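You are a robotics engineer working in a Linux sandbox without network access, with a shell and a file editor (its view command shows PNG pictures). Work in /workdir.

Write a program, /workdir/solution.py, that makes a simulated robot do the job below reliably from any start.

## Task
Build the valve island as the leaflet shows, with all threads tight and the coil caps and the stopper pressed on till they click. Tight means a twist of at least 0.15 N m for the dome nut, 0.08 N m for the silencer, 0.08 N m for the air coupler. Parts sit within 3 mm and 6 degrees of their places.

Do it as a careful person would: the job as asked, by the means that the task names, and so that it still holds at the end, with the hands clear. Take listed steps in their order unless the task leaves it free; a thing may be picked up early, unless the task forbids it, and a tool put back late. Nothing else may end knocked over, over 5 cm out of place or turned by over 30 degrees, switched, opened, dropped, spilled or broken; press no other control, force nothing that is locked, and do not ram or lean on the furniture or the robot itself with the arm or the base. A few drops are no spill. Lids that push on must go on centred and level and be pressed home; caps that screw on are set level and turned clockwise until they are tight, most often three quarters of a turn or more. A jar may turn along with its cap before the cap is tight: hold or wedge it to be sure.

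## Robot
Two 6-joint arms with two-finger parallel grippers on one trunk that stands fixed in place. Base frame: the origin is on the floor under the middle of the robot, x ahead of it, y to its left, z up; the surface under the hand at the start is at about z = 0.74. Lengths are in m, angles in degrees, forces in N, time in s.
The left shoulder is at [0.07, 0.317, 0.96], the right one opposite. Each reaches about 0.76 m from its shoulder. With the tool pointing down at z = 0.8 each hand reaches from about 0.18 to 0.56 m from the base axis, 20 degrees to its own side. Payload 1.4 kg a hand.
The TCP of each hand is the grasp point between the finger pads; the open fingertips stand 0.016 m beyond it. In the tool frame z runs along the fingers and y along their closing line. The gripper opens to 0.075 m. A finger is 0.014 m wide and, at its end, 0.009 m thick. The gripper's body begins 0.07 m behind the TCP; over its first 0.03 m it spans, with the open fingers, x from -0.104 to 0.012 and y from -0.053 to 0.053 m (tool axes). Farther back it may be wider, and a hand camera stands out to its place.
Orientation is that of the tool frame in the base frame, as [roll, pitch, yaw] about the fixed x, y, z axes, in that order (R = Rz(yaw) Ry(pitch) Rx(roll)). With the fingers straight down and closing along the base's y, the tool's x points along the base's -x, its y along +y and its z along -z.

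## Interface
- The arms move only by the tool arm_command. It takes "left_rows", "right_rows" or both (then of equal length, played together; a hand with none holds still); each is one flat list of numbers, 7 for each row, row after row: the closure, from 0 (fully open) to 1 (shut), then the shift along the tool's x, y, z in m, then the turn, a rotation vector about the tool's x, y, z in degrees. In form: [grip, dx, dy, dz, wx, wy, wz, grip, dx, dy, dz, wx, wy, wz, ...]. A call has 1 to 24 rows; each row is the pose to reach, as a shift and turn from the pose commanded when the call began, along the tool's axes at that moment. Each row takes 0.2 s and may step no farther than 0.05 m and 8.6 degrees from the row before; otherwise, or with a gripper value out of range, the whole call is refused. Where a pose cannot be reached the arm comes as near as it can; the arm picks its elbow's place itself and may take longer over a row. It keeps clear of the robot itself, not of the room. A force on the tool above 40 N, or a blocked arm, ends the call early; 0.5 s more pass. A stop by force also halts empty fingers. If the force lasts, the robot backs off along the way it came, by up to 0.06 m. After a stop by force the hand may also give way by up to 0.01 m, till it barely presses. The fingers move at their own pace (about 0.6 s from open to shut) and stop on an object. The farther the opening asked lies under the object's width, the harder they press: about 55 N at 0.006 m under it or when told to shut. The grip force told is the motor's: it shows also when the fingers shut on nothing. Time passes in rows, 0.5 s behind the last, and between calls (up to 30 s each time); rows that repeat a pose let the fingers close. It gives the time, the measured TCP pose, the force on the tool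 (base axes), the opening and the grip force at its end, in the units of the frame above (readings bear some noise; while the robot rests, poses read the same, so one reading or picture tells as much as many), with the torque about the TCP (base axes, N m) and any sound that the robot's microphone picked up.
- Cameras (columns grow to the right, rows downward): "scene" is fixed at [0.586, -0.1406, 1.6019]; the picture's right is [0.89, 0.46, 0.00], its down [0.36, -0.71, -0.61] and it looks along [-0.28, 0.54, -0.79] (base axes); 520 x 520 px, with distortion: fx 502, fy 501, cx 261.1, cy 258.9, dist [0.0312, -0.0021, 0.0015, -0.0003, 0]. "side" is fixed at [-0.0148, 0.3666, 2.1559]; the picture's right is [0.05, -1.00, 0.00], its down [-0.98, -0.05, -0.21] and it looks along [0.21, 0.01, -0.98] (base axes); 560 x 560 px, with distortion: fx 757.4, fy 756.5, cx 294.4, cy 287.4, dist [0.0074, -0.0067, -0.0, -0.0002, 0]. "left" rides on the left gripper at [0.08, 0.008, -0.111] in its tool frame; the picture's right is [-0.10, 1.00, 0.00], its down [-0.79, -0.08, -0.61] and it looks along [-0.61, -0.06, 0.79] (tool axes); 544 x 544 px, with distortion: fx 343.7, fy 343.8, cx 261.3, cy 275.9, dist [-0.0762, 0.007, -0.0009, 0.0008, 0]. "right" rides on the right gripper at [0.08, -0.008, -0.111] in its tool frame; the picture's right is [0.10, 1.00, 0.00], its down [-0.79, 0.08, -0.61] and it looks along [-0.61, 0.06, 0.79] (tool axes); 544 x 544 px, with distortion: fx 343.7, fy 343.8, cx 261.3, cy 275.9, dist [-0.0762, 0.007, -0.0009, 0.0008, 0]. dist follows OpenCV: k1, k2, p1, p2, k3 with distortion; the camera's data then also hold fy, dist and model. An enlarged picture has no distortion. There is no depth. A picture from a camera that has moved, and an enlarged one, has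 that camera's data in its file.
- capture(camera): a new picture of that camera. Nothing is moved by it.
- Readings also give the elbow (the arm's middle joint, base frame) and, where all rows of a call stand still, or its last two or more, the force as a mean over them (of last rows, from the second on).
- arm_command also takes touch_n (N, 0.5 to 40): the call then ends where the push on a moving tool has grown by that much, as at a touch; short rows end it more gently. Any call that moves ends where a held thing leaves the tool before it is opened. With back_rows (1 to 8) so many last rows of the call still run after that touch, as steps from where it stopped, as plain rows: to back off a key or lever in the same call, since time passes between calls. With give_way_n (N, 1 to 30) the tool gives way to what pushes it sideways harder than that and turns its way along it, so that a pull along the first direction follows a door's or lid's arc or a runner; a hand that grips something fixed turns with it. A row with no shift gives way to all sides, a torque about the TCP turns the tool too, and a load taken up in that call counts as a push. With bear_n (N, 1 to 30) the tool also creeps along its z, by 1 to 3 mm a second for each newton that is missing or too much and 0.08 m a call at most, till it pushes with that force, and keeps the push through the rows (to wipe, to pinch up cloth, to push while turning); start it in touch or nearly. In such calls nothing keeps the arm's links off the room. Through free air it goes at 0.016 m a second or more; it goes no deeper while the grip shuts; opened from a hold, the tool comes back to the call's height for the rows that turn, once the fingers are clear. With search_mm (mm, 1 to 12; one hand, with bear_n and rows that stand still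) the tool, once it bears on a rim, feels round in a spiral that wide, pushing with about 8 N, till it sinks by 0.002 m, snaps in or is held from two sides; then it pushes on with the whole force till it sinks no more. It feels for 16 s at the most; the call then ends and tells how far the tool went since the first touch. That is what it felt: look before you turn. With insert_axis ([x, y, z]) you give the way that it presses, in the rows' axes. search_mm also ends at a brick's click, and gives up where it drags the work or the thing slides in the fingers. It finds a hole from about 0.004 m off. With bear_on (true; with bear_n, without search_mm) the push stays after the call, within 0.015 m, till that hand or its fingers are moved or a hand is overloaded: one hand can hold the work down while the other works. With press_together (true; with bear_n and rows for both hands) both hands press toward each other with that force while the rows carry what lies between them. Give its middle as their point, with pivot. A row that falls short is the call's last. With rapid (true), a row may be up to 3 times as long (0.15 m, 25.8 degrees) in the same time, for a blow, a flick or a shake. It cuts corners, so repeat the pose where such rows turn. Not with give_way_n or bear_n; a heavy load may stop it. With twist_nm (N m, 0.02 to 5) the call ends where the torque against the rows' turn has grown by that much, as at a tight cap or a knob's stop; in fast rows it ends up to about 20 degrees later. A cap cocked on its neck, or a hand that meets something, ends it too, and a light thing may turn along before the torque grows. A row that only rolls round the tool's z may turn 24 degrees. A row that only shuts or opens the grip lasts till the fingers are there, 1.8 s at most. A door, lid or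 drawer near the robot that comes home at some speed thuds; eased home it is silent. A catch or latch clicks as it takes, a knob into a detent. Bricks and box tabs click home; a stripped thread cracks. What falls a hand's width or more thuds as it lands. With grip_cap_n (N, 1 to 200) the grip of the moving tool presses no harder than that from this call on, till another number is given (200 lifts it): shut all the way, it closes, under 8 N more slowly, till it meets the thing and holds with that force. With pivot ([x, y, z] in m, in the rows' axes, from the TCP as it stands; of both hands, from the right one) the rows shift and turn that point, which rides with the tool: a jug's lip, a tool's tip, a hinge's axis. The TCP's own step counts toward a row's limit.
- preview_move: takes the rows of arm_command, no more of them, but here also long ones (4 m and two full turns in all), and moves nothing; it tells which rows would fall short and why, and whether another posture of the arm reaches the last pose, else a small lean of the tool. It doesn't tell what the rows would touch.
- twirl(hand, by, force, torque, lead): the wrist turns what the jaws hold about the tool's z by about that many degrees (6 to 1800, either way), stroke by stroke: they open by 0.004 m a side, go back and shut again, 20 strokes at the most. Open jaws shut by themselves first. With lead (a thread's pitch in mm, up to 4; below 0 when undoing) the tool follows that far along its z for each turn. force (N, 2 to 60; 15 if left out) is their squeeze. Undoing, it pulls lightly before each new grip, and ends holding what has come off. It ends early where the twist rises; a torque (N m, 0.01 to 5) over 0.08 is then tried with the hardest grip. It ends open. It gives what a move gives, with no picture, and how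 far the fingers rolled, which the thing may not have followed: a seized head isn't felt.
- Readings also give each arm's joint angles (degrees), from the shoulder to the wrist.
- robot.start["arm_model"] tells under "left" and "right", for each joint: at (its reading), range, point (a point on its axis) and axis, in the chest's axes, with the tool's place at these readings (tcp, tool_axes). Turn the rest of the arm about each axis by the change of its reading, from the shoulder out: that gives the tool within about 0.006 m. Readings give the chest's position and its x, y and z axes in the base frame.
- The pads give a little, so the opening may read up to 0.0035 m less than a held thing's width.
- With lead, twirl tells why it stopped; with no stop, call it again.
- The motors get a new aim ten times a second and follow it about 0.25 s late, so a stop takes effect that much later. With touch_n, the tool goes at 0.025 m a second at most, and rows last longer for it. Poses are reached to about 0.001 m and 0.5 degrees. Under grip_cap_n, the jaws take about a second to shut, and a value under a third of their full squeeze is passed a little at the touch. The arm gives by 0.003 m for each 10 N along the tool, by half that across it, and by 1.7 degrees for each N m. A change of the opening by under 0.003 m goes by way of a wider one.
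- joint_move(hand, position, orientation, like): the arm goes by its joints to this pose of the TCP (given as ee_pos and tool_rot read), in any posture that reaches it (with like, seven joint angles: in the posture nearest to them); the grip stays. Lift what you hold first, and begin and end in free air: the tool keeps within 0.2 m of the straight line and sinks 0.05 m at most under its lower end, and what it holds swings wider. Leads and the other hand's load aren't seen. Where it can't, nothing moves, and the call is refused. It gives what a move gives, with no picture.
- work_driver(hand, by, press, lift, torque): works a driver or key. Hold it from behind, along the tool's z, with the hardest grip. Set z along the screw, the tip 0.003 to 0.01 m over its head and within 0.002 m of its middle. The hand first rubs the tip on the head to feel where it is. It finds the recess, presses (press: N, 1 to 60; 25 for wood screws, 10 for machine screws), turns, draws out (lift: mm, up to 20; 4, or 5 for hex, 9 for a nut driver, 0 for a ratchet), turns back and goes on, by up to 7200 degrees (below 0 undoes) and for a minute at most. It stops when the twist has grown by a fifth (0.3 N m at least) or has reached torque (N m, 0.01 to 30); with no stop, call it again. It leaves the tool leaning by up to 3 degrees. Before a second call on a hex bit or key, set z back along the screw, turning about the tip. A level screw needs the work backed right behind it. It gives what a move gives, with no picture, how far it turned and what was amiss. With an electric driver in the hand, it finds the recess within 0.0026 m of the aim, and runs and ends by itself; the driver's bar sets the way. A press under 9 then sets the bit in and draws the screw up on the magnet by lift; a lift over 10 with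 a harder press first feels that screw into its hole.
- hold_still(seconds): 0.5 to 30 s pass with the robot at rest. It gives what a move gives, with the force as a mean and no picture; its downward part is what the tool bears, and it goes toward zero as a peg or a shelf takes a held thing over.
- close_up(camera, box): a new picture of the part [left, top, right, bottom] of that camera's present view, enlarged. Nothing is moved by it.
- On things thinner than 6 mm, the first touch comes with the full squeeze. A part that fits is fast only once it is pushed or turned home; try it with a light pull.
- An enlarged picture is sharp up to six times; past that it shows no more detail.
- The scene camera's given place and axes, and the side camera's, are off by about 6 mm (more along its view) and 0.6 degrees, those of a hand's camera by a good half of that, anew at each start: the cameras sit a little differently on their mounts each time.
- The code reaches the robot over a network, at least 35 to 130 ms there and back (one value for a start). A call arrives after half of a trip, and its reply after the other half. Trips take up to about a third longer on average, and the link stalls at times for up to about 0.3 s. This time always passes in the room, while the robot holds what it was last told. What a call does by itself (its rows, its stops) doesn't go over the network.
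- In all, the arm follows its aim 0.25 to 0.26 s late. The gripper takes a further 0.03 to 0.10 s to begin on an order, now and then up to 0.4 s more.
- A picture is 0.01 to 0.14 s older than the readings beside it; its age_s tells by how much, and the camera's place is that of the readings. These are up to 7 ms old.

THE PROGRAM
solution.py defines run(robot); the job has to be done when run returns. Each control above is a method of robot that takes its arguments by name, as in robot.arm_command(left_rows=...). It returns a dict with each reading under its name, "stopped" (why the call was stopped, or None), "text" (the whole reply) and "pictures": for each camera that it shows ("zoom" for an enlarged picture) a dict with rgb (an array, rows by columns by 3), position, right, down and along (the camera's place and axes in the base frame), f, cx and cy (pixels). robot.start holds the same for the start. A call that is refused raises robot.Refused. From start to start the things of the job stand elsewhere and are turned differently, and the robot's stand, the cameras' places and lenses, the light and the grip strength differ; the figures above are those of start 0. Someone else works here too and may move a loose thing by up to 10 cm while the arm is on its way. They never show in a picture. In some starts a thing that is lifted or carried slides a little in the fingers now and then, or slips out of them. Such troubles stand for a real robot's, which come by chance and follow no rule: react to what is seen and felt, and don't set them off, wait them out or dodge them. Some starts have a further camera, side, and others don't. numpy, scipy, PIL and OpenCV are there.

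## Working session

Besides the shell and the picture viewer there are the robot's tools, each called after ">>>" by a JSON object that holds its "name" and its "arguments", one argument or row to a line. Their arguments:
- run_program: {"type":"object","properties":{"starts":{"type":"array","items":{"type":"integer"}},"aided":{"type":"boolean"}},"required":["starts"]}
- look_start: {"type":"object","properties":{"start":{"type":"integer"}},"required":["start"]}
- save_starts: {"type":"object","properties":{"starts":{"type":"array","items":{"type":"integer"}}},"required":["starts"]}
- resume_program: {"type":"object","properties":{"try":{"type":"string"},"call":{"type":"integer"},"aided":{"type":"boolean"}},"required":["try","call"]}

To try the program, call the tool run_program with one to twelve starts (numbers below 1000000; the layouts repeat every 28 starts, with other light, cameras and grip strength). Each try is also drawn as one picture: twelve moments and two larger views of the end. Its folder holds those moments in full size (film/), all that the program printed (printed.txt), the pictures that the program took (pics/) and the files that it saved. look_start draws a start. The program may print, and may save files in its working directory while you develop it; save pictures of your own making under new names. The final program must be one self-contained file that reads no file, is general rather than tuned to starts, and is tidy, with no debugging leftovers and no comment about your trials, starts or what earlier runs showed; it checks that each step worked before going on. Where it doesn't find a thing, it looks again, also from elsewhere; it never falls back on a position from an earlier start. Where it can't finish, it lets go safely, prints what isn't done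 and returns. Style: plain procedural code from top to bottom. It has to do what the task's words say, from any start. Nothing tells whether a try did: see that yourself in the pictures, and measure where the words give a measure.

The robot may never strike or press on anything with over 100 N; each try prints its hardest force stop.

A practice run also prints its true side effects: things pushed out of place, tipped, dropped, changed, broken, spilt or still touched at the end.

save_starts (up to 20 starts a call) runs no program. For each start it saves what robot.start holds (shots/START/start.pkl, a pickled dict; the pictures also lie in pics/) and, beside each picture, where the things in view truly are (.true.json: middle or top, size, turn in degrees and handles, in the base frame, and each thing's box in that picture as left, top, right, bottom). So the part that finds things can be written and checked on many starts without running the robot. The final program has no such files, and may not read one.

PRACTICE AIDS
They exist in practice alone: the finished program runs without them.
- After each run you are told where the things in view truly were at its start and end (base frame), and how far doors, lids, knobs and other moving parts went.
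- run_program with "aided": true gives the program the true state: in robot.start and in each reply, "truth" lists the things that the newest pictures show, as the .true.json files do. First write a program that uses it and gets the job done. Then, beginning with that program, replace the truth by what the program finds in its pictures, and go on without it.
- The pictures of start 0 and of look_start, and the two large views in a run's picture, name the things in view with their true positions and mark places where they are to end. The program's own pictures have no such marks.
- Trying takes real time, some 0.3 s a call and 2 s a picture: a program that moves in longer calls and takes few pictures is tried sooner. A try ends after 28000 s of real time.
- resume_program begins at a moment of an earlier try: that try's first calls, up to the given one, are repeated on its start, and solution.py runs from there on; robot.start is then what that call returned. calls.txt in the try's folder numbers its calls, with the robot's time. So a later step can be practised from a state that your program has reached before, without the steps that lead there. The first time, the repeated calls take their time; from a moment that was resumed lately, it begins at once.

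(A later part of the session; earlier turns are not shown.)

>>> {"name": "run_program", "arguments": {
  "starts": [16,20,7,18]
}}

```text
start 16: the program ran to its end; ended at 61 s after 54 calls; force stops 0; side effects: none; picture: runs/004_start16/film.png
truly, at the start (base frame, m): valve manifold middle [0.355, 0.35, 0.776], turned -90.0 degrees; valve gasket middle [0.486, 0.623, 0.741], turned 66.0 degrees; air valve middle [0.372, 0.737, 0.764], turned 96.0 degrees; solenoid coil middle [0.432, 0.143, 0.753], turned 166.0 degrees; valve gasket middle [0.62, 0.537, 0.741], turned 98.0 degrees; air valve middle [0.265, 0.523, 0.764], turned 28.0 degrees; solenoid coil middle [0.36, 0.156, 0.753], turned 72.0 degrees; valve gasket middle [0.495, 0.473, 0.741], turned 156.0 degrees; air valve middle [0.462, 0.546, 0.764], turned 110.0 degrees; solenoid coil middle [0.258, 0.307, 0.753], turned -86.0 degrees; clamp bar middle [0.608, 0.226, 0.744], turned 85.0 degrees; coil cap middle [0.282, -0.078, 0.747], turned -63.0 degrees; coil cap middle [0.365, 0.076, 0.747], turned 25.0 degrees; coil cap middle [0.487, 0.055, 0.747], turned 128.0 degrees; dome nut middle [0.638, 0.25, 0.746], turned 151.0 degrees; dome nut middle [0.426, 0.347, 0.746], turned 58.0 degrees
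truly, at the end (base frame, m): valve manifold middle [0.355, 0.35, 0.776], turned -90.0 degrees; valve gasket middle [0.486, 0.623, 0.741], turned 66.0 degrees; air valve middle [0.372, 0.737, 0.764], turned 96.0 degrees; solenoid coil middle [0.432, 0.143, 0.753], turned 166.0 degrees; valve gasket middle [0.62, 0.537, 0.741], turned 98.0 degrees; air valve middle [0.265, 0.523, 0.764], turned 28.0 degrees; solenoid coil middle [0.36, 0.156, 0.753], turned 72.0 degrees; valve gasket middle [0.495, 0.473, 0.741], turned 156.0 degrees; air valve middle [0.462, 0.546, 0.764], turned 110.0 degrees; solenoid coil middle [0.258, 0.307, 0.753], turned -86.0 degrees; clamp bar middle [0.608, 0.226, 0.744], turned 85.0 degrees; coil cap middle [0.282, -0.078, 0.747], turned -63.0 degrees; coil cap middle [0.365, 0.076, 0.747], turned 25.0 degrees; coil cap middle [0.487, 0.055, 0.747], turned 128.0 degrees; dome nut middle [0.638, 0.25, 0.746], turned 151.0 degrees; dome nut middle [0.426, 0.347, 0.746], turned 58.0 degrees
.03, 0.0, -0.02] 0.0749 [-21.4, 8.4, 0.0, 113.3, 58.2, 90.7, -21.5] []
0.98 43.4 None [0.2953, 0.4123, 0.904] [179.3, 0.0, -180.0] [-1.9, 0.1, 0.3] [0.01, -0.04, 0.03] 0.0749 [-21.3, 8.7, 0.0, 112.9, 58.2, 90.7, -21.5] []
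1.2 44.2 None [0.2953, 0.4123, 0.9041] [179.3, 0.0, -180.0] [-1.2, -1.0, -0.3] [0.01, 0.0, 0.02] 0.0749 [-21.3, 8.7, 0.0, 112.9, 58.2, 90.7, -21.5] []
1.19 44.9 None [0.295, 0.4109, 0.9032] [179.4, -0.1, -180.0] [-1.8, -0.4, -1.0] [0.0, 0.0, -0.03] 0.0749 [-21.3, 8.9, 0.0, 112.9, 58.2, 90.7, -21.5] []
1.15 45.7 None [0.2979, 0.4124, 0.9037] [179.3, -0.1, -180.0] [-2.3, -0.4, -0.9] [-0.01, 0.01, -0.01] 0.0749 [-21.3, 9.1, 0.0, 112.6, 58.2, 90.7, -21.5] []
0.4 46.5 None [0.2976, 0.4117, 0.9026] [179.3, 0.0, 179.9] [-1.9, -0.6, -0.3] [-0.04, 0.02, 0.04] 0.0749 [-21.3, 9.2, 0.0, 112.4, 58.2, 90.7, -21.5] []
0.4 47.2 None [0.2989, 0.4136, 0.9036] [179.3, 0.1, 179.9] [-1.6, -1.2, -1.6] [0.02, -0.04, -0.02] 0.0749 [-21.3, 9.4, 0.0, 112.2, 58.2, 90.7, -21.5] []
0.42 48.0 None [0.3, 0.413, 0.9027] [179.1, 0.1, 179.8] [-1.8, -1.3, -0.9] [-0.02, -0.04, 0.01] 0.0749 [-21.2, 9.7, 0.0, 111.8, 58.2, 90.7, -21.4] []
0.42 48.7 None [0.3004, 0.413, 0.9025] [179.3, 0.0, 179.7] [-2.1, -0.8, 0.9] [-0.01, -0.02, -0.02] 0.0749 [-21.2, 9.9, 0.0, 111.7, 58.2, 90.7, -21.4] []
0.41 49.5 None [0.3023, 0.4134, 0.9039] [179.1, 0.2, 179.8] [-0.9, -0.6, 0.1] [-0.02, -0.02, -0.03] 0.0749 [-21.2, 10.0, 0.0, 111.4, 58.2, 90.7, -21.4] []
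2.42 55.0 None [0.3028, 0.4136, 0.9041] [179.1, 0.2, 179.7] [-0.8, -0.1, -0.1] [0.05, -0.01, -0.01] 0.0749 [-21.2, 10.0, 0.0, 111.3, 58.2, 90.7, -21.4] []
2.87 60.4 None [0.3037, 0.4135, 0.9044] [179.1, 0.3, 179.7] [-2.0, -0.8, -1.2] [0.0, -0.04, -0.04] 0.0749 [-21.2, 10.1, 0.0, 111.2, 58.2, 90.7, -21.4] []
1.4890930652618408 dict_keys(['stopped', 'text', 'taken', 'pictures']) taken
0.742743968963623 dict_keys(['stopped', 'text', '5.41 times; it has an f, cx and cy of its own', 'pictures'])
0.785926103591919 dict_keys(['stopped', 'text', '5.19 times; it has an f, cx and cy of its own', 'pictures'])
0.25471997261047363 {'stopped': None, 'text': 'left hand would fall short: row 1 (row 1: joint 4 at its end (1 is at the shoulder); short by 0.305 m and 0.0 degrees; no clear posture reaches the last pose from here)', 'left hand would fall short': 'row 1 (row 1: joint 4 at its end (1 is at the shoulder); short by 0.305 m and 0.0 degrees; no clear posture reaches the last pose from here)', 'pictures': {}}
mm 0.08455014228820801
1797834597.3428633

start 20: the program ran to its end; ended at 59 s after 54 calls; force stops 0; side effects: none; picture: runs/004_start20/film.png
truly, at the start (base frame, m): valve manifold middle [0.305, 0.35, 0.776], turned -90.0 degrees; valve gasket middle [0.489, 0.586, 0.741], turned 155.0 degrees; air valve middle [0.5, 0.498, 0.764], turned 49.0 degrees; solenoid coil middle [0.223, 0.107, 0.753], turned 30.0 degrees; valve gasket middle [0.218, 0.37, 0.741], turned 141.0 degrees; air valve middle [0.409, 0.526, 0.764], turned -117.0 degrees; solenoid coil middle [0.423, 0.09, 0.753], turned -41.0 degrees; valve gasket middle [0.212, 0.466, 0.741], turned 12.0 degrees; air valve middle [0.436, 0.717, 0.764], turned -156.0 degrees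; solenoid coil middle [0.271, -0.044, 0.753], turned 142.0 degrees; clamp bar middle [0.46, 0.224, 0.744], turned 87.0 degrees; coil cap middle [0.221, 0.235, 0.747], turned -104.0 degrees; coil cap middle [0.34, -0.069, 0.747], turned -170.0 degrees; coil cap middle [0.298, 0.079, 0.747], turned -172.0 degrees; dome nut middle [0.357, 0.079, 0.746], turned 135.0 degrees; dome nut middle [0.383, 0.187, 0.746], turned 143.0 degrees
truly, at the end (base frame, m): valve manifold middle [0.305, 0.35, 0.776], turned -90.0 degrees; valve gasket middle [0.489, 0.586, 0.741], turned 155.0 degrees; air valve middle [0.5, 0.498, 0.764], turned 49.0 degrees; solenoid coil middle [0.223, 0.107, 0.753], turned 30.0 degrees; valve gasket middle [0.218, 0.37, 0.741], turned 141.0 degrees; air valve middle [0.409, 0.526, 0.764], turned -117.0 degrees; solenoid coil middle [0.423, 0.09, 0.753], turned -41.0 degrees; valve gasket middle [0.212, 0.466, 0.741], turned 12.0 degrees; air valve middle [0.436, 0.717, 0.764], turned -156.0 degrees; solenoid coil middle [0.271, -0.044, 0.753], turned 142.0 degrees; clamp bar middle [0.46, 0.224, 0.744], turned 87.0 degrees; coil cap middle [0.221, 0.235, 0.747], turned -104.0 degrees; coil cap middle [0.34, -0.069, 0.747], turned -170.0 degrees; coil cap middle [0.298, 0.079, 0.747], turned -172.0 degrees; dome nut middle [0.357, 0.079, 0.746], turned 135.0 degrees; dome nut middle [0.383, 0.187, 0.746], turned 143.0 degrees
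 0.0, -0.03] 0.0748 [-12.1, 3.9, 0.0, 106.3, 68.7, 89.8, -12.6] []
1.18 41.9 None [0.3031, 0.3608, 0.9532] [180.0, 0.8, 179.4] [-1.4, -1.0, -0.1] [-0.03, -0.01, 0.05] 0.0748 [-12.1, 4.1, 0.0, 106.2, 68.8, 89.8, -12.6] []
1.02 42.7 None [0.3052, 0.3613, 0.9533] [180.0, 0.8, 179.4] [-1.3, -0.7, -1.2] [-0.04, -0.01, 0.04] 0.0748 [-12.1, 4.4, 0.0, 106.0, 68.7, 89.8, -12.6] []
1.2 43.4 None [0.3055, 0.3619, 0.9537] [180.0, 0.9, 179.4] [-2.0, -0.2, -0.3] [0.0, 0.01, 0.0] 0.0748 [-12.0, 4.6, 0.0, 105.7, 68.8, 89.8, -12.6] []
0.66 44.2 None [0.3075, 0.3625, 0.9548] [180.0, 0.9, 179.4] [-1.7, -0.1, -1.5] [0.0, -0.02, 0.02] 0.0748 [-12.0, 4.9, 0.0, 105.3, 68.8, 89.8, -12.6] []
1.09 44.9 None [0.3074, 0.3619, 0.9529] [180.0, 0.8, 179.3] [-0.8, -0.1, -0.7] [0.0, -0.02, -0.01] 0.0748 [-11.9, 5.2, 0.0, 105.0, 68.9, 89.8, -12.6] []
0.39 45.7 None [0.3077, 0.3618, 0.9528] [180.0, 0.8, 179.3] [-1.7, -0.6, -1.4] [0.04, -0.04, 0.02] 0.0748 [-11.9, 5.3, 0.0, 105.0, 68.9, 89.8, -12.6] []
0.42 46.5 None [0.3094, 0.3614, 0.9512] [-179.9, 0.8, 179.3] [-1.8, 0.0, -1.1] [-0.02, -0.03, 0.01] 0.0748 [-11.8, 5.5, 0.0, 104.7, 68.9, 89.8, -12.6] []
0.45 47.2 None [0.3118, 0.3614, 0.9549] [-179.9, 1.0, 179.2] [-1.6, 0.2, -1.5] [-0.01, -0.01, -0.02] 0.0748 [-11.8, 5.7, 0.0, 104.3, 69.0, 89.8, -12.6] []
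0.41 48.0 None [0.3124, 0.3605, 0.9529] [-179.9, 0.9, 179.2] [-1.7, -0.9, -1.3] [0.01, -0.04, 0.01] 0.0748 [-11.8, 6.0, 0.0, 104.1, 69.0, 89.8, -12.6] []
2.62 53.7 None [0.3128, 0.3606, 0.9532] [-179.9, 1.0, 179.2] [-1.8, -0.4, -0.3] [0.02, 0.0, 0.01] 0.0748 [-11.8, 6.0, 0.0, 104.0, 69.0, 89.8, -12.6] []
2.83 59.1 None [0.3127, 0.3629, 0.9544] [-179.9, 1.0, 179.2] [-1.7, -1.0, -0.7] [0.04, -0.03, -0.02] 0.0748 [-11.8, 6.1, 0.0, 103.9, 69.0, 89.8, -12.6] []
1.6620066165924072 dict_keys(['stopped', 'text', 'taken', 'pictures']) taken
0.9326322078704834 dict_keys(['stopped', 'text', '5.41 times; it has an f, cx and cy of its own', 'pictures'])
0.8046848773956299 dict_keys(['stopped', 'text', '5.19 times; it has an f, cx and cy of its own', 'pictures'])
0.21113061904907227 {'stopped': None, 'text': 'left hand would fall short: row 1 (row 1: joint 4 at its end (1 is at the shoulder); short by 0.341 m and 0.0 degrees; no clear posture reaches the last pose from here)', 'left hand would fall short': 'row 1 (row 1: joint 4 at its end (1 is at the shoulder); short by 0.341 m and 0.0 degrees; no clear posture reaches the last pose from here)', 'pictures': {}}
mm 0.06751441955566406
1797834597.902983

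start 7: the program ran to its end; ended at 59 s after 54 calls; force stops 0; side effects: none; picture: runs/004_start7/film.png
truly, at the start (base frame, m): valve manifold middle [0.356, 0.414, 0.776], turned -87.0 degrees; valve gasket middle [0.619, 0.52, 0.741], turned -146.0 degrees; air valve middle [0.494, 0.656, 0.764], turned 130.0 degrees; solenoid coil middle [0.269, 0.465, 0.753], turned 76.0 degrees; valve gasket middle [0.535, 0.431, 0.741], turned 5.0 degrees; air valve middle [0.269, 0.559, 0.764], turned 4.0 degrees; solenoid coil middle [0.405, 0.067, 0.753], turned -159.0 degrees; valve gasket middle [0.54, 0.755, 0.741], turned 144.0 degrees; air valve middle [0.529, 0.57, 0.764], turned 135.0 degrees; solenoid coil middle [0.268, 0.308, 0.753], turned -16.0 degrees; clamp bar middle [0.475, 0.41, 0.758], turned -90.0 degrees; coil cap middle [0.268, 0.015, 0.747], turned -43.0 degrees; coil cap middle [0.358, 0.093, 0.747], turned 87.0 degrees; coil cap middle [0.486, 0.291, 0.747], turned -110.0 degrees; dome nut middle [0.275, 0.097, 0.746], turned -51.0 degrees; dome nut middle [0.515, 0.501, 0.746], turned 156.0 degrees
truly, at the end (base frame, m): valve manifold middle [0.356, 0.414, 0.776], turned -87.0 degrees; valve gasket middle [0.619, 0.52, 0.741], turned -146.0 degrees; air valve middle [0.494, 0.656, 0.764], turned 130.0 degrees; solenoid coil middle [0.269, 0.465, 0.753], turned 76.0 degrees; valve gasket middle [0.535, 0.431, 0.741], turned 5.0 degrees; air valve middle [0.269, 0.559, 0.764], turned 4.0 degrees; solenoid coil middle [0.405, 0.067, 0.753], turned -159.0 degrees; valve gasket middle [0.54, 0.755, 0.741], turned 144.0 degrees; air valve middle [0.529, 0.57, 0.764], turned 135.0 degrees; solenoid coil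 middle [0.268, 0.308, 0.753], turned -16.0 degrees; clamp bar middle [0.475, 0.41, 0.758], turned -90.0 degrees; coil cap middle [0.268, 0.015, 0.747], turned -43.0 degrees; coil cap middle [0.358, 0.093, 0.747], turned 87.0 degrees; coil cap middle [0.486, 0.291, 0.747], turned -110.0 degrees; dome nut middle [0.275, 0.097, 0.746], turned -51.0 degrees; dome nut middle [0.515, 0.501, 0.746], turned 156.0 degrees
 -0.8] [0.0, 0.0, 0.02] 0.075 [-18.2, 6.5, 0.0, 107.7, 66.4, 90.7, -17.6] []
3.21 41.5 None [0.3009, 0.3952, 0.9416] [179.2, 0.0, -179.3] [-1.2, -1.0, -0.1] [0.01, -0.01, 0.02] 0.075 [-18.2, 6.5, 0.0, 106.5, 66.6, 90.7, -17.6] []
0.93 42.2 None [0.3024, 0.3965, 0.9408] [179.2, 0.0, -179.3] [-1.6, 0.3, -1.4] [-0.04, -0.04, 0.03] 0.075 [-18.2, 6.8, 0.0, 106.2, 66.7, 90.7, -17.6] []
1.19 43.0 None [0.3018, 0.396, 0.9418] [179.2, 0.1, -179.3] [-1.9, -0.8, -1.2] [-0.01, -0.03, 0.01] 0.075 [-18.2, 6.8, 0.0, 106.0, 66.8, 90.7, -17.6] []
0.96 43.8 None [0.3032, 0.3956, 0.9413] [179.2, 0.0, -179.4] [-1.5, -0.1, -0.5] [0.0, -0.03, -0.02] 0.075 [-18.2, 7.1, 0.0, 105.7, 66.8, 90.7, -17.5] []
1.02 44.6 None [0.3033, 0.3954, 0.941] [179.2, 0.0, -179.4] [-1.2, 0.3, -0.5] [0.0, -0.04, 0.02] 0.075 [-18.1, 7.2, 0.0, 105.7, 66.8, 90.7, -17.5] []
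1.11 45.3 None [0.3063, 0.3961, 0.9414] [179.3, 0.0, -179.4] [-1.0, -0.9, -0.8] [0.01, -0.02, 0.0] 0.075 [-18.1, 7.5, 0.0, 105.4, 66.8, 90.7, -17.5] []
1.27 46.1 None [0.3063, 0.3973, 0.9411] [179.2, 0.0, -179.4] [-1.7, 0.1, -0.5] [0.05, -0.04, -0.02] 0.075 [-18.1, 7.8, 0.0, 105.0, 66.9, 90.7, -17.5] []
0.4 46.9 None [0.3069, 0.3966, 0.9413] [179.2, 0.1, -179.5] [-1.4, 0.2, 0.0] [-0.01, -0.01, 0.01] 0.075 [-18.0, 7.9, 0.0, 104.9, 66.9, 90.7, -17.5] []
0.41 47.7 None [0.3085, 0.396, 0.9415] [179.2, 0.4, -179.5] [-1.2, -0.6, -1.1] [0.0, -0.02, -0.01] 0.075 [-18.0, 8.0, 0.0, 104.6, 66.9, 90.7, -17.5] []
2.27 53.2 None [0.3089, 0.3963, 0.9417] [179.2, 0.5, -179.5] [-1.9, -0.5, -1.5] [-0.01, -0.03, 0.02] 0.075 [-18.0, 8.1, 0.0, 104.5, 66.9, 90.7, -17.5] []
3.09 58.6 None [0.3094, 0.3958, 0.9413] [179.2, 0.5, -179.5] [-1.4, -1.2, 0.3] [-0.01, -0.03, 0.03] 0.075 [-18.0, 8.1, 0.0, 104.4, 66.9, 90.7, -17.5] []
1.473902702331543 dict_keys(['stopped', 'text', 'taken', 'pictures']) taken
0.702017068862915 dict_keys(['stopped', 'text', '5.41 times; it has an f, cx and cy of its own', 'pictures'])
0.8617081642150879 dict_keys(['stopped', 'text', '5.19 times; it has an f, cx and cy of its own', 'pictures'])
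0.2088947296142578 {'stopped': None, 'text': 'left hand would fall short: row 1 (row 1: joint 4 at its end (1 is at the shoulder); short by 0.336 m and 0.0 degrees; no clear posture reaches the last pose from here)', 'left hand would fall short': 'row 1 (row 1: joint 4 at its end (1 is at the shoulder); short by 0.336 m and 0.0 degrees; no clear posture reaches the last pose from here)', 'pictures': {}}
mm 0.11278724670410156
1797834595.9157474

start 18: the program ran to its end; ended at 65 s after 54 calls; force stops 0; side effects: none; picture: runs/004_start18/film.png
truly, at the start (base frame, m): valve manifold middle [0.322, 0.408, 0.776], turned -90.0 degrees; valve gasket middle [0.238, 0.728, 0.741], turned 150.0 degrees; air valve middle [0.226, 0.507, 0.764], turned 174.0 degrees; solenoid coil middle [0.237, 0.013, 0.753], turned -4.0 degrees; valve gasket middle [0.639, 0.59, 0.741], turned 158.0 degrees; air valve middle [0.4, 0.704, 0.764], turned -118.0 degrees; solenoid coil middle [0.505, 0.143, 0.753], turned -53.0 degrees; valve gasket middle [0.229, 0.615, 0.741], turned -71.0 degrees; air valve middle [0.506, 0.582, 0.764], turned 116.0 degrees; solenoid coil middle [0.32, 0.032, 0.753], turned 169.0 degrees; clamp bar middle [0.435, 0.39, 0.755], turned -104.0 degrees; coil cap middle [0.205, 0.181, 0.747], turned -4.0 degrees; coil cap middle [0.427, 0.143, 0.747], turned -51.0 degrees; coil cap middle [0.322, 0.217, 0.747], turned 177.0 degrees; dome nut middle [0.477, 0.518, 0.746], turned -20.0 degrees; dome nut middle [0.247, 0.243, 0.746], turned 37.0 degrees
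truly, at the end (base frame, m): valve manifold middle [0.322, 0.408, 0.776], turned -90.0 degrees; valve gasket middle [0.238, 0.728, 0.741], turned 150.0 degrees; air valve middle [0.226, 0.507, 0.764], turned 174.0 degrees; solenoid coil middle [0.237, 0.013, 0.753], turned -4.0 degrees; valve gasket middle [0.639, 0.59, 0.741], turned 158.0 degrees; air valve middle [0.4, 0.704, 0.764], turned -118.0 degrees; solenoid coil middle [0.505, 0.143, 0.753], turned -53.0 degrees; valve gasket middle [0.229, 0.615, 0.741], turned -71.0 degrees; air valve middle [0.506, 0.582, 0.764], turned 116.0 degrees; solenoid coil middle [0.32, 0.032, 0.753], turned 169.0 degrees; clamp bar middle [0.435, 0.39, 0.755], turned -104.0 degrees; coil cap middle [0.205, 0.181, 0.747], turned -4.0 degrees; coil cap middle [0.427, 0.143, 0.747], turned -51.0 degrees; coil cap middle [0.322, 0.217, 0.747], turned 177.0 degrees; dome nut middle [0.477, 0.518, 0.746], turned -20.0 degrees; dome nut middle [0.247, 0.243, 0.746], turned 37.0 degrees
[-0.01, 0.0, 0.0] 0.0752 [-13.7, 4.6, 0.0, 118.2, 57.5, 90.7, -14.4] []
1.9 46.5 None [0.2873, 0.3686, 0.9006] [179.4, -0.4, 179.2] [-2.0, 0.0, -0.1] [0.0, -0.01, 0.02] 0.0752 [-13.6, 4.9, 0.0, 117.9, 57.6, 90.7, -14.4] []
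0.93 47.4 None [0.2884, 0.3686, 0.9016] [179.3, -0.3, 179.2] [-1.3, -1.0, -0.4] [-0.02, -0.03, 0.02] 0.0752 [-13.6, 4.9, 0.0, 117.6, 57.6, 90.7, -14.4] []
0.62 48.2 None [0.2905, 0.369, 0.9025] [179.3, -0.3, 179.2] [-1.5, 0.1, 0.6] [-0.01, -0.02, -0.01] 0.0752 [-13.5, 5.1, 0.0, 117.4, 57.6, 90.7, -14.4] []
0.41 49.0 None [0.2903, 0.3671, 0.9021] [179.3, -0.3, 179.1] [-2.5, -0.5, -0.2] [0.02, 0.0, 0.03] 0.0752 [-13.5, 5.3, 0.0, 117.2, 57.6, 90.7, -14.4] []
0.41 49.8 None [0.2924, 0.3693, 0.9019] [179.3, -0.3, 179.1] [-2.4, -0.2, -1.2] [0.03, 0.02, 0.0] 0.0752 [-13.5, 5.6, 0.0, 116.9, 57.6, 90.7, -14.4] []
0.4 50.6 None [0.2929, 0.37, 0.9016] [179.3, -0.3, 179.1] [-1.7, -0.3, -0.6] [0.05, 0.01, -0.02] 0.0752 [-13.5, 5.8, 0.0, 116.7, 57.6, 90.7, -14.4] []
0.44 51.4 None [0.2936, 0.3692, 0.9011] [179.3, -0.3, 179.1] [-1.9, -0.9, -0.7] [0.03, 0.0, -0.02] 0.0752 [-13.5, 6.1, 0.0, 116.4, 57.6, 90.7, -14.4] []
1.07 52.2 None [0.2959, 0.3685, 0.9012] [179.3, -0.3, 179.1] [-1.6, -0.2, -0.8] [0.01, 0.02, -0.07] 0.0752 [-13.4, 6.4, 0.0, 116.1, 57.6, 90.7, -14.4] []
0.48 53.0 None [0.296, 0.3684, 0.9011] [179.4, -0.4, 179.0] [0.1, -0.6, -0.5] [0.01, 0.02, 0.01] 0.0752 [-13.4, 6.4, 0.0, 116.1, 57.6, 90.7, -14.4] []
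2.53 58.6 None [0.2961, 0.3695, 0.902] [179.3, -0.3, 179.0] [-1.9, -0.8, -0.6] [0.03, -0.03, -0.01] 0.0752 [-13.4, 6.5, 0.0, 116.0, 57.6, 90.7, -14.3] []
3.03 64.8 None [0.2964, 0.3688, 0.901] [179.3, -0.3, 179.0] [-1.6, -0.1, -0.5] [0.01, 0.03, -0.02] 0.0752 [-13.3, 6.5, 0.0, 115.9, 57.6, 90.7, -14.3] []
1.7358298301696777 dict_keys(['stopped', 'text', 'taken', 'pictures']) taken
0.7697551250457764 dict_keys(['stopped', 'text', '5.41 times; it has an f, cx and cy of its own', 'pictures'])
0.8768014907836914 dict_keys(['stopped', 'text', '5.19 times; it has an f, cx and cy of its own', 'pictures'])
0.24003958702087402 {'stopped': None, 'text': 'left hand would fall short: row 1 (row 1: joint 4 at its end (1 is at the shoulder); short by 0.291 m and 0.0 degrees; no clear posture reaches the last pose from here)', 'left hand would fall short': 'row 1 (row 1: joint 4 at its end (1 is at the shoulder); short by 0.291 m and 0.0 degrees; no clear posture reaches the last pose from here)', 'pictures': {}}
mm 0.08938217163085938
1797834598.8085902
```

```bash
cd /workdir; ls runs; cat runs/*_start16/printed.txt; for s in 20 7 18; do head -1 runs/*_start$s/printed.txt; tail -1 runs/*_start$s/printed.txt; done
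```

```text
003_start0
004_start16
004_start18
004_start20
004_start7
/workdir/runs/004_start16 ['.link', 'solution.py', 'printed.txt', 'pics'] 2 1797834535.1086395
['shots', 'solution.py', 'pics', 'start0', 'runs']
0.48 0.8 None [0.3017, 0.4135, 0.961] [179.3, -0.3, 179.6] [0.5, -0.4, 0.1] [0.04, 0.02, -0.03] 0.0749 [-21.3, 7.8, 0.0, 100.4, 71.7, 90.7, -21.7] []
clock: 0.8
left_ee_pos: [0.3017, 0.4135, 0.961]
left_tool_rot: [179.3, -0.3, 179.6]
left_ft_force: [0.5, -0.4, 0.1]
left_mean force: [0.07, 0.33, -0.06]
left_moment: [0.04, 0.02, -0.03]
left_gripper_width: 0.0749
left_gripper_force: 0.2
left_joint angles: [-21.3, 7.8, 0.0, 100.4, 71.7, 90.7, -21.7]
left_elbow: [0.1123, 0.3191, 1.2219]
right_ee_pos: [0.2692, 0.027, 0.9643]
right_tool_rot: [179.9, -0.1, -179.1]
right_ft_force: [-0.7, 0.2, 0.6]
right_mean force: [0.38, 0.16, 0.0]
right_moment: [0.01, 0.01, 0.02]
right_gripper_width: 0.0753
right_gripper_force: 0.0
right_joint angles: [52.2, 32.4, 0.0, 66.8, 80.8, 89.8, 51.3]
right_elbow: [0.1581, -0.1729, 1.1841]
left joints allow a turn about the tool's z of: [100.0, -150.0]
chest position: [-0.0003, -0.0001, 0.9603]
chest axes: [[1.0, 0.0, 0.0], [0.0, 1.0, 0.0], [0.0, 0.0, 1.0]]
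0.57 1.7 None [0.3036, 0.4151, 0.9486] [179.2, 0.2, 179.5] [0.7, -1.2, 1.2] [-0.01, 0.02, -0.02] 0.0749 [-21.3, 7.8, 0.0, 103.5, 68.1, 90.7, -21.7] []
0.91 3.4 None [0.3034, 0.415, 0.9227] [179.0, 0.6, 179.7] [0.3, -0.2, 0.1] [0.02, 0.0, 0.01] 0.0749 [-21.2, 8.7, 0.0, 108.2, 62.2, 90.7, -21.7] []
0.51 4.3 None [0.3018, 0.4144, 0.9031] [179.2, 0.0, 179.7] [-0.3, -1.0, 1.7] [-0.07, 0.02, 0.01] 0.0749 [-21.3, 10.0, 0.0, 111.6, 58.0, 90.7, -21.7] []
0.71 5.8 None [0.3026, 0.4147, 0.9013] [179.1, 0.5, 179.7] [0.7, -0.3, 0.4] [0.0, 0.04, -0.04] 0.0749 [-21.4, 10.0, 0.0, 111.6, 57.6, 90.7, -21.7] []
1.29 7.4 None [0.3023, 0.4152, 0.9011] [179.1, 0.4, 179.7] [0.3, -0.4, 0.7] [0.0, 0.0, 0.02] 0.0749 [-21.5, 10.0, 0.0, 111.7, 57.6, 90.7, -21.8] []
0.68 8.9 None [0.3021, 0.4176, 0.9011] [179.1, 0.5, 179.8] [1.3, -0.1, 0.8] [-0.02, 0.01, 0.04] 0.0749 [-21.9, 10.0, 0.0, 111.7, 57.6, 90.7, -22.0] []
0.41 9.6 None [0.3019, 0.4181, 0.901] [179.1, 0.5, 179.8] [0.2, -0.2, 1.2] [0.02, 0.02, -0.01] 0.0749 [-22.0, 10.0, 0.0, 111.7, 57.5, 90.7, -22.1] []
1.78 11.2 None [0.3013, 0.4181, 0.9003] [179.1, 0.2, 179.9] [-1.0, -0.6, -0.4] [-0.04, 0.01, 0.02] 0.0749 [-22.3, 10.2, 0.0, 111.7, 57.5, 90.7, -22.4] []
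3.06 12.7 None [0.2999, 0.4198, 0.8996] [179.2, 0.1, 179.9] [-1.2, -1.1, 0.6] [-0.01, 0.02, 0.05] 0.0749 [-22.5, 10.3, 0.0, 111.7, 57.6, 90.7, -22.6] []
1.09 13.4 None [0.3006, 0.4209, 0.9005] [179.2, 0.1, 179.9] [-0.7, 0.1, -0.5] [-0.03, 0.03, 0.0] 0.0749 [-22.7, 10.4, 0.0, 111.7, 57.6, 90.7, -22.7] []
2.49 15.0 None [0.3008, 0.4228, 0.9001] [179.2, 0.1, 179.9] [-1.8, -0.9, -0.5] [-0.01, 0.0, 0.0] 0.0749 [-22.8, 10.6, 0.0, 111.4, 57.7, 90.7, -23.0] []
1.36 15.8 None [0.3015, 0.4226, 0.9001] [179.2, 0.1, 179.9] [-1.2, -0.8, -0.3] [-0.01, 0.02, -0.01] 0.0749 [-22.8, 10.8, 0.0, 111.2, 57.6, 90.7, -22.9] []
2.18 17.3 None [0.3003, 0.422, 0.9001] [179.3, -0.1, 179.9] [-1.0, -1.5, -0.6] [0.0, -0.04, 0.01] 0.0749 [-22.7, 10.8, 0.0, 111.2, 57.9, 90.7, -22.9] []
2.89 18.8 None [0.3017, 0.4203, 0.8997] [179.2, -0.1, 179.7] [-2.4, -0.4, -0.7] [0.03, -0.01, -0.03] 0.0749 [-22.5, 10.8, 0.0, 111.0, 58.0, 90.7, -22.8] []
1.08 19.6 None [0.3017, 0.4203, 0.8998] [179.2, -0.1, 179.7] [-1.9, -1.4, -0.1] [-0.01, 0.01, 0.01] 0.0749 [-22.5, 10.8, 0.0, 111.0, 58.1, 90.7, -22.8] []
2.09 21.1 None [0.3025, 0.4178, 0.9014] [179.4, -0.2, 179.2] [-1.7, 0.4, -0.7] [0.0, 0.0, -0.02] 0.0749 [-21.8, 10.7, 0.0, 111.0, 58.2, 90.7, -22.5] []
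0.59 21.9 None [0.3025, 0.4177, 0.9014] [179.4, -0.2, 179.3] [-0.6, 1.0, 1.5] [0.0, 0.01, -0.01] 0.0749 [-21.8, 10.7, 0.0, 111.0, 58.2, 90.7, -22.5] []
0.73 23.4 None [0.3037, 0.416, 0.9013] [179.4, -0.2, 179.3] [0.5, -0.2, -0.3] [0.02, 0.03, -0.04] 0.0749 [-21.5, 10.7, 0.0, 111.0, 58.2, 90.7, -22.1] []
1.32 24.9 None [0.3038, 0.4156, 0.9014] [179.4, -0.2, 179.3] [1.2, 1.2, 0.1] [0.04, -0.02, -0.02] 0.0749 [-21.4, 10.7, 0.0, 111.0, 58.2, 90.7, -22.0] []
0.72 26.4 None [0.3019, 0.4131, 0.9006] [179.4, -0.4, 179.4] [1.3, 0.2, 0.5] [0.04, 0.01, 0.01] 0.0749 [-21.1, 10.6, 0.0, 111.3, 58.2, 90.7, -21.7] []
0.43 27.2 None [0.302, 0.4124, 0.9008] [179.4, -0.4, 179.4] [2.2, 1.3, 0.3] [0.0, 0.01, 0.03] 0.0749 [-21.0, 10.5, 0.0, 111.4, 58.3, 90.7, -21.6] []
0.43 28.0 None [0.302, 0.4123, 0.9007] [179.4, -0.4, 179.4] [0.9, 0.5, 0.9] [0.01, -0.02, -0.01] 0.0749 [-21.0, 10.5, 0.0, 111.4, 58.3, 90.7, -21.6] []
0.45 28.7 None [0.3032, 0.4098, 0.9006] [179.4, -0.4, 179.3] [0.8, 0.4, 0.5] [0.01, -0.03, 0.01] 0.0749 [-20.7, 10.4, 0.0, 111.5, 58.3, 90.7, -21.3] []
1.03 29.5 None [0.3017, 0.4102, 0.9025] [179.4, -0.3, 179.4] [0.9, 0.2, 0.3] [0.0, -0.01, -0.02] 0.0749 [-20.7, 10.1, 0.0, 111.6, 58.3, 90.7, -21.3] []
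0.48 30.3 None [0.3008, 0.4096, 0.9015] [179.5, -0.3, 179.3] [1.0, 1.5, 0.0] [0.0, 0.02, -0.03] 0.0749 [-20.6, 10.1, 0.0, 111.9, 58.3, 90.7, -21.3] []
0.42 31.0 None [0.2993, 0.41, 0.9025] [179.5, -0.3, 179.4] [1.8, 0.2, 0.0] [0.02, -0.02, -0.01] 0.0749 [-20.7, 9.7, 0.0, 112.2, 58.3, 90.7, -21.3] []
0.42 31.8 None [0.297, 0.4095, 0.9004] [179.6, -0.4, 179.4] [2.2, 0.3, -0.2] [0.02, -0.05, -0.02] 0.0749 [-20.7, 9.6, 0.0, 112.4, 58.3, 90.7, -21.3] []
0.41 32.5 None [0.2963, 0.4085, 0.9008] [179.5, -0.7, 179.3] [2.0, 0.3, 0.4] [0.01, -0.01, 0.01] 0.0749 [-20.7, 9.4, 0.0, 112.8, 58.2, 90.7, -21.3] []
0.48 33.3 None [0.2945, 0.4097, 0.9008] [179.5, -0.6, 179.3] [1.3, 1.0, -0.4] [0.02, -0.01, -0.03] 0.0749 [-20.8, 9.2, 0.0, 112.9, 58.3, 90.7, -21.3] []
0.54 34.1 None [0.2956, 0.4085, 0.9015] [179.5, -0.7, 179.3] [1.6, 0.9, -0.1] [0.0, 0.0, -0.02] 0.0749 [-20.8, 9.1, 0.0, 113.1, 58.3, 90.7, -21.4] []
2.05 34.8 None [0.2946, 0.4087, 0.9017] [179.5, -0.6, 179.3] [1.8, 0.0, 0.2] [0.0, 0.03, -0.02] 0.0749 [-20.8, 8.9, 0.0, 113.2, 58.3, 90.7, -21.4] []
1.32 35.6 None [0.2932, 0.4081, 0.9009] [179.5, -0.7, 179.3] [1.2, 1.5, 0.1] [0.0, -0.02, 0.0] 0.0749 [-20.8, 8.7, 0.0, 113.6, 58.3, 90.7, -21.4] []
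1.11 36.4 None [0.2929, 0.4082, 0.9009] [179.6, -0.7, 179.4] [1.9, 0.6, 1.8] [-0.02, -0.02, 0.0] 0.0749 [-20.9, 8.6, 0.0, 113.6, 58.2, 90.7, -21.4] []
1.21 37.1 None [0.2907, 0.4081, 0.9013] [179.6, -0.6, 179.6] [1.5, 0.4, 0.0] [-0.02, 0.01, 0.02] 0.0749 [-21.0, 8.2, 0.0, 114.1, 58.2, 90.7, -21.4] []
1.08 37.9 None [0.2911, 0.4076, 0.9023] [179.5, -0.5, 179.5] [2.2, 0.3, 0.5] [0.02, 0.02, 0.04] 0.0749 [-20.9, 8.0, 0.0, 114.1, 58.3, 90.7, -21.4] []
2.76 39.5 None [0.2906, 0.4074, 0.9024] [179.5, -0.5, 179.6] [0.8, -0.3, -0.5] [0.02, -0.02, 0.0] 0.0749 [-21.1, 8.0, 0.0, 114.1, 58.2, 90.7, -21.4] []
3.34 41.1 None [0.29, 0.4096, 0.9006] [179.6, -0.5, 179.9] [-0.4, 0.0, -0.5] [-0.03, 0.01, -0.01] 0.0749 [-21.3, 8.1, 0.0, 114.1, 58.2, 90.7, -21.5] []
2.13 42.6 None [0.293, 0.4106, 0.9034] [179.3, 0.0, -180.0] [-0.9, -1.2, 0.4] [-0.03, 0.0, -0.02] 0.0749 [-21.4, 8.4, 0.0, 113.3, 58.2, 90.7, -21.5] []
0.98 43.4 None [0.2953, 0.4123, 0.904] [179.3, 0.0, -180.0] [-1.9, 0.1, 0.3] [0.01, -0.04, 0.03] 0.0749 [-21.3, 8.7, 0.0, 112.9, 58.2, 90.7, -21.5] []
1.2 44.2 None [0.2953, 0.4123, 0.9041] [179.3, 0.0, -180.0] [-1.2, -1.0, -0.3] [0.01, 0.0, 0.02] 0.0749 [-21.3, 8.7, 0.0, 112.9, 58.2, 90.7, -21.5] []
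1.19 44.9 None [0.295, 0.4109, 0.9032] [179.4, -0.1, -180.0] [-1.8, -0.4, -1.0] [0.0, 0.0, -0.03] 0.0749 [-21.3, 8.9, 0.0, 112.9, 58.2, 90.7, -21.5] []
1.15 45.7 None [0.2979, 0.4124, 0.9037] [179.3, -0.1, -180.0] [-2.3, -0.4, -0.9] [-0.01, 0.01, -0.01] 0.0749 [-21.3, 9.1, 0.0, 112.6, 58.2, 90.7, -21.5] []
0.4 46.5 None [0.2976, 0.4117, 0.9026] [179.3, 0.0, 179.9] [-1.9, -0.6, -0.3] [-0.04, 0.02, 0.04] 0.0749 [-21.3, 9.2, 0.0, 112.4, 58.2, 90.7, -21.5] []
0.4 47.2 None [0.2989, 0.4136, 0.9036] [179.3, 0.1, 179.9] [-1.6, -1.2, -1.6] [0.02, -0.04, -0.02] 0.0749 [-21.3, 9.4, 0.0, 112.2, 58.2, 90.7, -21.5] []
0.42 48.0 None [0.3, 0.413, 0.9027] [179.1, 0.1, 179.8] [-1.8, -1.3, -0.9] [-0.02, -0.04, 0.01] 0.0749 [-21.2, 9.7, 0.0, 111.8, 58.2, 90.7, -21.4] []
0.42 48.7 None [0.3004, 0.413, 0.9025] [179.3, 0.0, 179.7] [-2.1, -0.8, 0.9] [-0.01, -0.02, -0.02] 0.0749 [-21.2, 9.9, 0.0, 111.7, 58.2, 90.7, -21.4] []
0.41 49.5 None [0.3023, 0.4134, 0.9039] [179.1, 0.2, 179.8] [-0.9, -0.6, 0.1] [-0.02, -0.02, -0.03] 0.0749 [-21.2, 10.0, 0.0, 111.4, 58.2, 90.7, -21.4] []
2.42 55.0 None [0.3028, 0.4136, 0.9041] [179.1, 0.2, 179.7] [-0.8, -0.1, -0.1] [0.05, -0.01, -0.01] 0.0749 [-21.2, 10.0, 0.0, 111.3, 58.2, 90.7, -21.4] []
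2.87 60.4 None [0.3037, 0.4135, 0.9044] [179.1, 0.3, 179.7] [-2.0, -0.8, -1.2] [0.0, -0.04, -0.04] 0.0749 [-21.2, 10.1, 0.0, 111.2, 58.2, 90.7, -21.4] []
1.4890930652618408 dict_keys(['stopped', 'text', 'taken', 'pictures']) taken
0.742743968963623 dict_keys(['stopped', 'text', '5.41 times; it has an f, cx and cy of its own', 'pictures'])
0.785926103591919 dict_keys(['stopped', 'text', '5.19 times; it has an f, cx and cy of its own', 'pictures'])
0.25471997261047363 {'stopped': None, 'text': 'left hand would fall short: row 1 (row 1: joint 4 at its end (1 is at the shoulder); short by 0.305 m and 0.0 degrees; no clear posture reaches the last pose from here)', 'left hand would fall short': 'row 1 (row 1: joint 4 at its end (1 is at the shoulder); short by 0.305 m and 0.0 degrees; no clear posture reaches the last pose from here)', 'pictures': {}}
mm 0.08455014228820801
1797834597.3428633
/workdir/runs/004_start20 ['.link', 'solution.py', 'printed.txt', 'pics'] 2 1797834535.5488577
1797834597.902983
/workdir/runs/004_start7 ['.link', 'solution.py', 'printed.txt', 'pics'] 2 1797834535.0037289
1797834595.9157474
/workdir/runs/004_start18 ['.link', 'solution.py', 'printed.txt', 'pics'] 2 1797834535.157133
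1797834598.8085902
```

```bash
mkdir -p /workdir/src /workdir/dev; cd /workdir; cat > dev/kin0.py <<'EOF'
import numpy as np, ast
from scipy.spatial.transform import Rotation as Rot
am=ast.literal_eval(open('runs/003_start0/printed.txt').read().split('\n')[1])
np.set_printoptions(precision=4,suppress=True)
for h,home in (('left',[0,0,0,90,90,90,0]),('right',[0,0,0,90,90,90,0])):
    m=am[h]; P=np.array(m['point']);A=np.array(m['axis']);tcp=np.array(m['tcp']);X=np.array(m['tool_axes'])
    for i in range(7):
        if i==2: continue
        R=Rot.from_rotvec(A[i]/np.linalg.norm(A[i])*np.radians(home[i]-m['at'][i])).as_matrix()
        P[i+1:]=(P[i+1:]-P[i])@R.T+P[i];A[i+1:]=A[i+1:]@R.T;tcp=R@(tcp-P[i])+P[i];X=X@R.T
    print(h,P,A,tcp,X,sep='\n')
EOF
python3 dev/kin0.py
```

```text
left
[[ 0.06    0.3    -0.0409]
 [ 0.08    0.2999 -0.    ]
 [ 0.08    0.2999 -0.    ]
 [ 0.08    0.2999  0.264 ]
 [ 0.325   0.3     0.324 ]
 [ 0.3645  0.3     0.2499]
 [ 0.325   0.3     0.2147]]
[[ 0.      0.     -1.    ]
 [ 0.      1.      0.    ]
 [ 0.      0.      0.    ]
 [ 0.      1.      0.    ]
 [ 0.      1.      0.    ]
 [ 0.9999  0.     -0.0001]
 [ 0.0001  0.      1.    ]]
[0.281  0.3    0.0837]
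[[-1.      0.0001  0.0001]
 [ 0.0001  1.     -0.    ]
 [-0.0001 -0.     -1.    ]]
right
[[ 0.06   -0.3    -0.0409]
 [ 0.08   -0.3     0.    ]
 [ 0.08   -0.3     0.    ]
 [ 0.08   -0.3     0.264 ]
 [ 0.325  -0.3     0.324 ]
 [ 0.3645 -0.2999  0.2499]
 [ 0.325  -0.3     0.2147]]
[[ 0.      0.      1.    ]
 [-0.0001  1.      0.    ]
 [ 0.      0.      0.    ]
 [-0.0001  1.     -0.    ]
 [-0.0001  1.     -0.    ]
 [-1.     -0.0001  0.0001]
 [-0.     -0.     -1.    ]]
[ 0.281  -0.3001  0.0837]
[[-1.     -0.      0.    ]
 [-0.0001  1.     -0.0001]
 [-0.     -0.     -1.    ]]
```

```bash
cd /workdir
cat > dev/base0.py <<'EOF'
import numpy as np, json, time
from scipy.spatial.transform import Rotation as Rot
D=np.pi/180
SIDE={'left':1,'right':-1}
LO=np.array([-140,-88,2,-88,-88,-118])*D; HI=np.array([140,118,175,88,88,118])*D
def rx(a): c,s=np.cos(a),np.sin(a); return np.array([[1,0,0],[0,c,-s],[0,s,c]])
def ry(a): c,s=np.cos(a),np.sin(a); return np.array([[c,0,s],[0,1,0],[-s,0,c]])
def rz(a): c,s=np.cos(a),np.sin(a); return np.array([[c,-s,0],[s,c,0],[0,0,1]])
def pose(R=np.eye(3),p=(0,0,0)):
    T=np.eye(4);T[:3,:3]=R;T[:3,3]=p;return T
def inv(T): return pose(T[:3,:3].T,-T[:3,:3].T@T[:3,3])
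FL=np.diag([-1.,1,-1])
def fk(h,a):
    R0=rz(a[0]);R1=R0@ry(a[1]);R2=R1@ry(a[2]-np.pi/2);R3=R2@ry(a[3]-np.pi/2);R5=R3@rx(a[4])@rz(a[5])
    p=np.array([.06,.3*SIDE[h],.96])+R0@[.02,0,0]+R1@[0,0,.264]+R2@[.245,0,.06]+R3@[0,0,-.0741]+R5@[-.044,0,-.1662]
    return pose(R5@FL,p)
def ik(h,T,margin=0.):
    R=T[:3,:3]@FL;w=T[:3,3]-R@[-.044,0,-.1662]-[.06,.3*SIDE[h],.96]
    a0=np.arctan2(w[1],w[0]);M=rz(-a0)@R
    pit=np.arctan2(M[0,2],M[2,2]);a4=-np.arcsin(M[1,2]);a5=np.arctan2(M[1,0],M[1,1])
    r=np.hypot(w[0],w[1])-.02+.0741*np.sin(pit);z=w[2]+.0741*np.cos(pit)
    l1,l2=.264,np.hypot(.245,.06);c=(r*r+z*z-l1*l1-l2*l2)/(2*l1*l2)
    if abs(c)>1:return None
    e=np.arccos(c);a1=np.arctan2(r,z)-np.arctan2(l2*np.sin(e),l1+l2*np.cos(e));a2=e+np.arctan2(.06,.245)
    a=np.array([a0,a1,a2,pit+np.pi-a1-a2,a4,a5])
    return a if (a>LO+margin).all() and (a<HI-margin).all() else None
def joints(r,h):
    q=np.array(r[h+'_joint angles'])*D;s=SIDE[h]
    return np.array([-s*q[0],q[1],q[3],q[4],s*(q[5]-np.pi/2),s*q[6]])
def read_pose(r,h): return pose(Rot.from_euler('xyz',r[h+'_tool_rot'],degrees=True).as_matrix(),r[h+'_ee_pos'])
def down(p,yaw=0,tilt=0,lean=0): return pose(rz(yaw*D)@ry(-tilt*D)@rx(lean*D)@FL,p)
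class Rig:
    def __init__(s,robot):
        s.robot=robot;s.r=robot.start;s.aim={h:fk(h,joints(s.r,h)) for h in SIDE};s.grip={h:0 for h in SIDE};s.n=0
        s.f=open('log.txt','w',buffering=1);s.j=open('data.jsonl','w',buffering=1)
    def log(s,*a): print(*a,file=s.f)
    def rec(s,kind,**k):
        d={kk:v for kk,v in s.r.items() if kk not in('pictures','text','arm_model','truth')};d.update(k);d['kind']=kind
        s.j.write(json.dumps(d,default=lambda x:np.asarray(x).tolist())+'\n')
    def play(s,h,Ts,grip=None,**kw):
        if grip is not None:s.grip[h]=grip
        for i in range(0,len(Ts),24):
            rows=[]
            for T in Ts[i:i+24]:
                d=inv(s.aim[h])@T;rows+=[s.grip[h],*d[:3,3],*Rot.from_matrix(d[:3,:3]).as_rotvec(degrees=True)]
            s.r=s.robot.arm_command(**{h+'_rows':[float(x) for x in rows]},**kw)
            s.aim[h]=T if not s.r['stopped'] else fk(h,joints(s.r,h))
            s.rec('move',hand=h,aim=s.aim[h])
            if s.r['stopped']: s.log('stopped',s.r['stopped']);break
        return s.r
    def jpath(s,h,a,b):
        n=1
        while True:
            Ts=[fk(h,a+(b-a)*k/n) for k in range(n+1)]
            if all(np.linalg.norm(A[:3,3]-B[:3,3])<.045 and Rot.from_matrix(A[:3,:3].T@B[:3,:3]).magnitude()<8*D for A,B in zip(Ts,Ts[1:])):return Ts[1:]
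            n+=1
    def jgo(s,h,T,hold=0,**kw):
        a=ik(h,s.aim[h],-1);b=ik(h,T)
        return s.play(h,s.jpath(h,a,b)+[T]*hold,**kw)
    def jmove(s,h,T):
        s.r=s.robot.joint_move(hand=h,position=T[:3,3].tolist(),orientation=Rot.from_matrix(T[:3,:3]).as_euler('xyz',degrees=True).tolist())
        s.aim[h]=T;s.rec('jmove',hand=h,aim=T);return s.r
    def shot(s,cam,box=None,**k):
        r=s.robot.capture(camera=cam) if box is None else s.robot.close_up(camera=cam,box=[float(x) for x in box])
        s.n+=1;p=list(r['pictures'].values())[0]
        s.rec('pic',n=s.n,cam=cam,box=box,pic={a:b for a,b in p.items() if a!='rgb'},**k);return p
EOF
cat > dev/exp1.py <<'EOF'
from base0 import *
def run(robot):
    g=Rig(robot);rng=np.random.default_rng(1)
    m=[t for t in robot.start['truth'] if t['name']=='valve manifold'][0];c=np.array(m['centre']);c[2]=.76
    json.dump(robot.start['truth'],open('truth.json','w'))
    hands=[h for h in SIDE if np.hypot(c[0]-.06,c[1]-.3*SIDE[h])<.56]
    park={h:fk(h,np.array([70*SIDE[h],0,100,70,0,0])*D) for h in SIDE}
    for h in SIDE: t=time.time();g.jmove(h,park[h]);g.log('jmove',time.time()-t,g.r['clock'],g.r['text'][:200])
    g.shot('scene');g.shot('side')
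    for h in hands:
        n=0
        while n<(50 if len(hands)==1 else 30):
            head=np.degrees(np.arctan2(c[1]-.3*SIDE[h],c[0]-.06))
            T=down((0,0,0),head+rng.uniform(-110,110),rng.uniform(-10,35),rng.uniform(-12,12))
            T[:3,3]=c+[rng.uniform(-.06,.06),rng.uniform(-.1,.1),rng.uniform(.085,.16)]-T[:3,:3]@[-.03,0,.02]*rng.uniform(0,2)
            if T[2,3]<.85 or ik(h,T,5*D) is None or T[0,3]<.22:continue
            n+=1
            a=ik(h,g.aim[h],-1);b=ik(h,T);Ts=g.jpath(h,a,b)
            if min(X[2,3] for X in Ts)<.845: n-=1;continue
            g.jgo(h,T,hold=2);g.shot(h)
            if n%5==0:
                g.shot(h,[122,122,422,422])
        g.jgo(h,down((.3,.3*SIDE[h],.98),0,20));g.jgo(h,park[h])
EOF
cat > solution.py <<'EOF'
import sys; sys.path.insert(0,'/workdir/dev')
from exp1 import run
EOF
```

```text
(no output)
```

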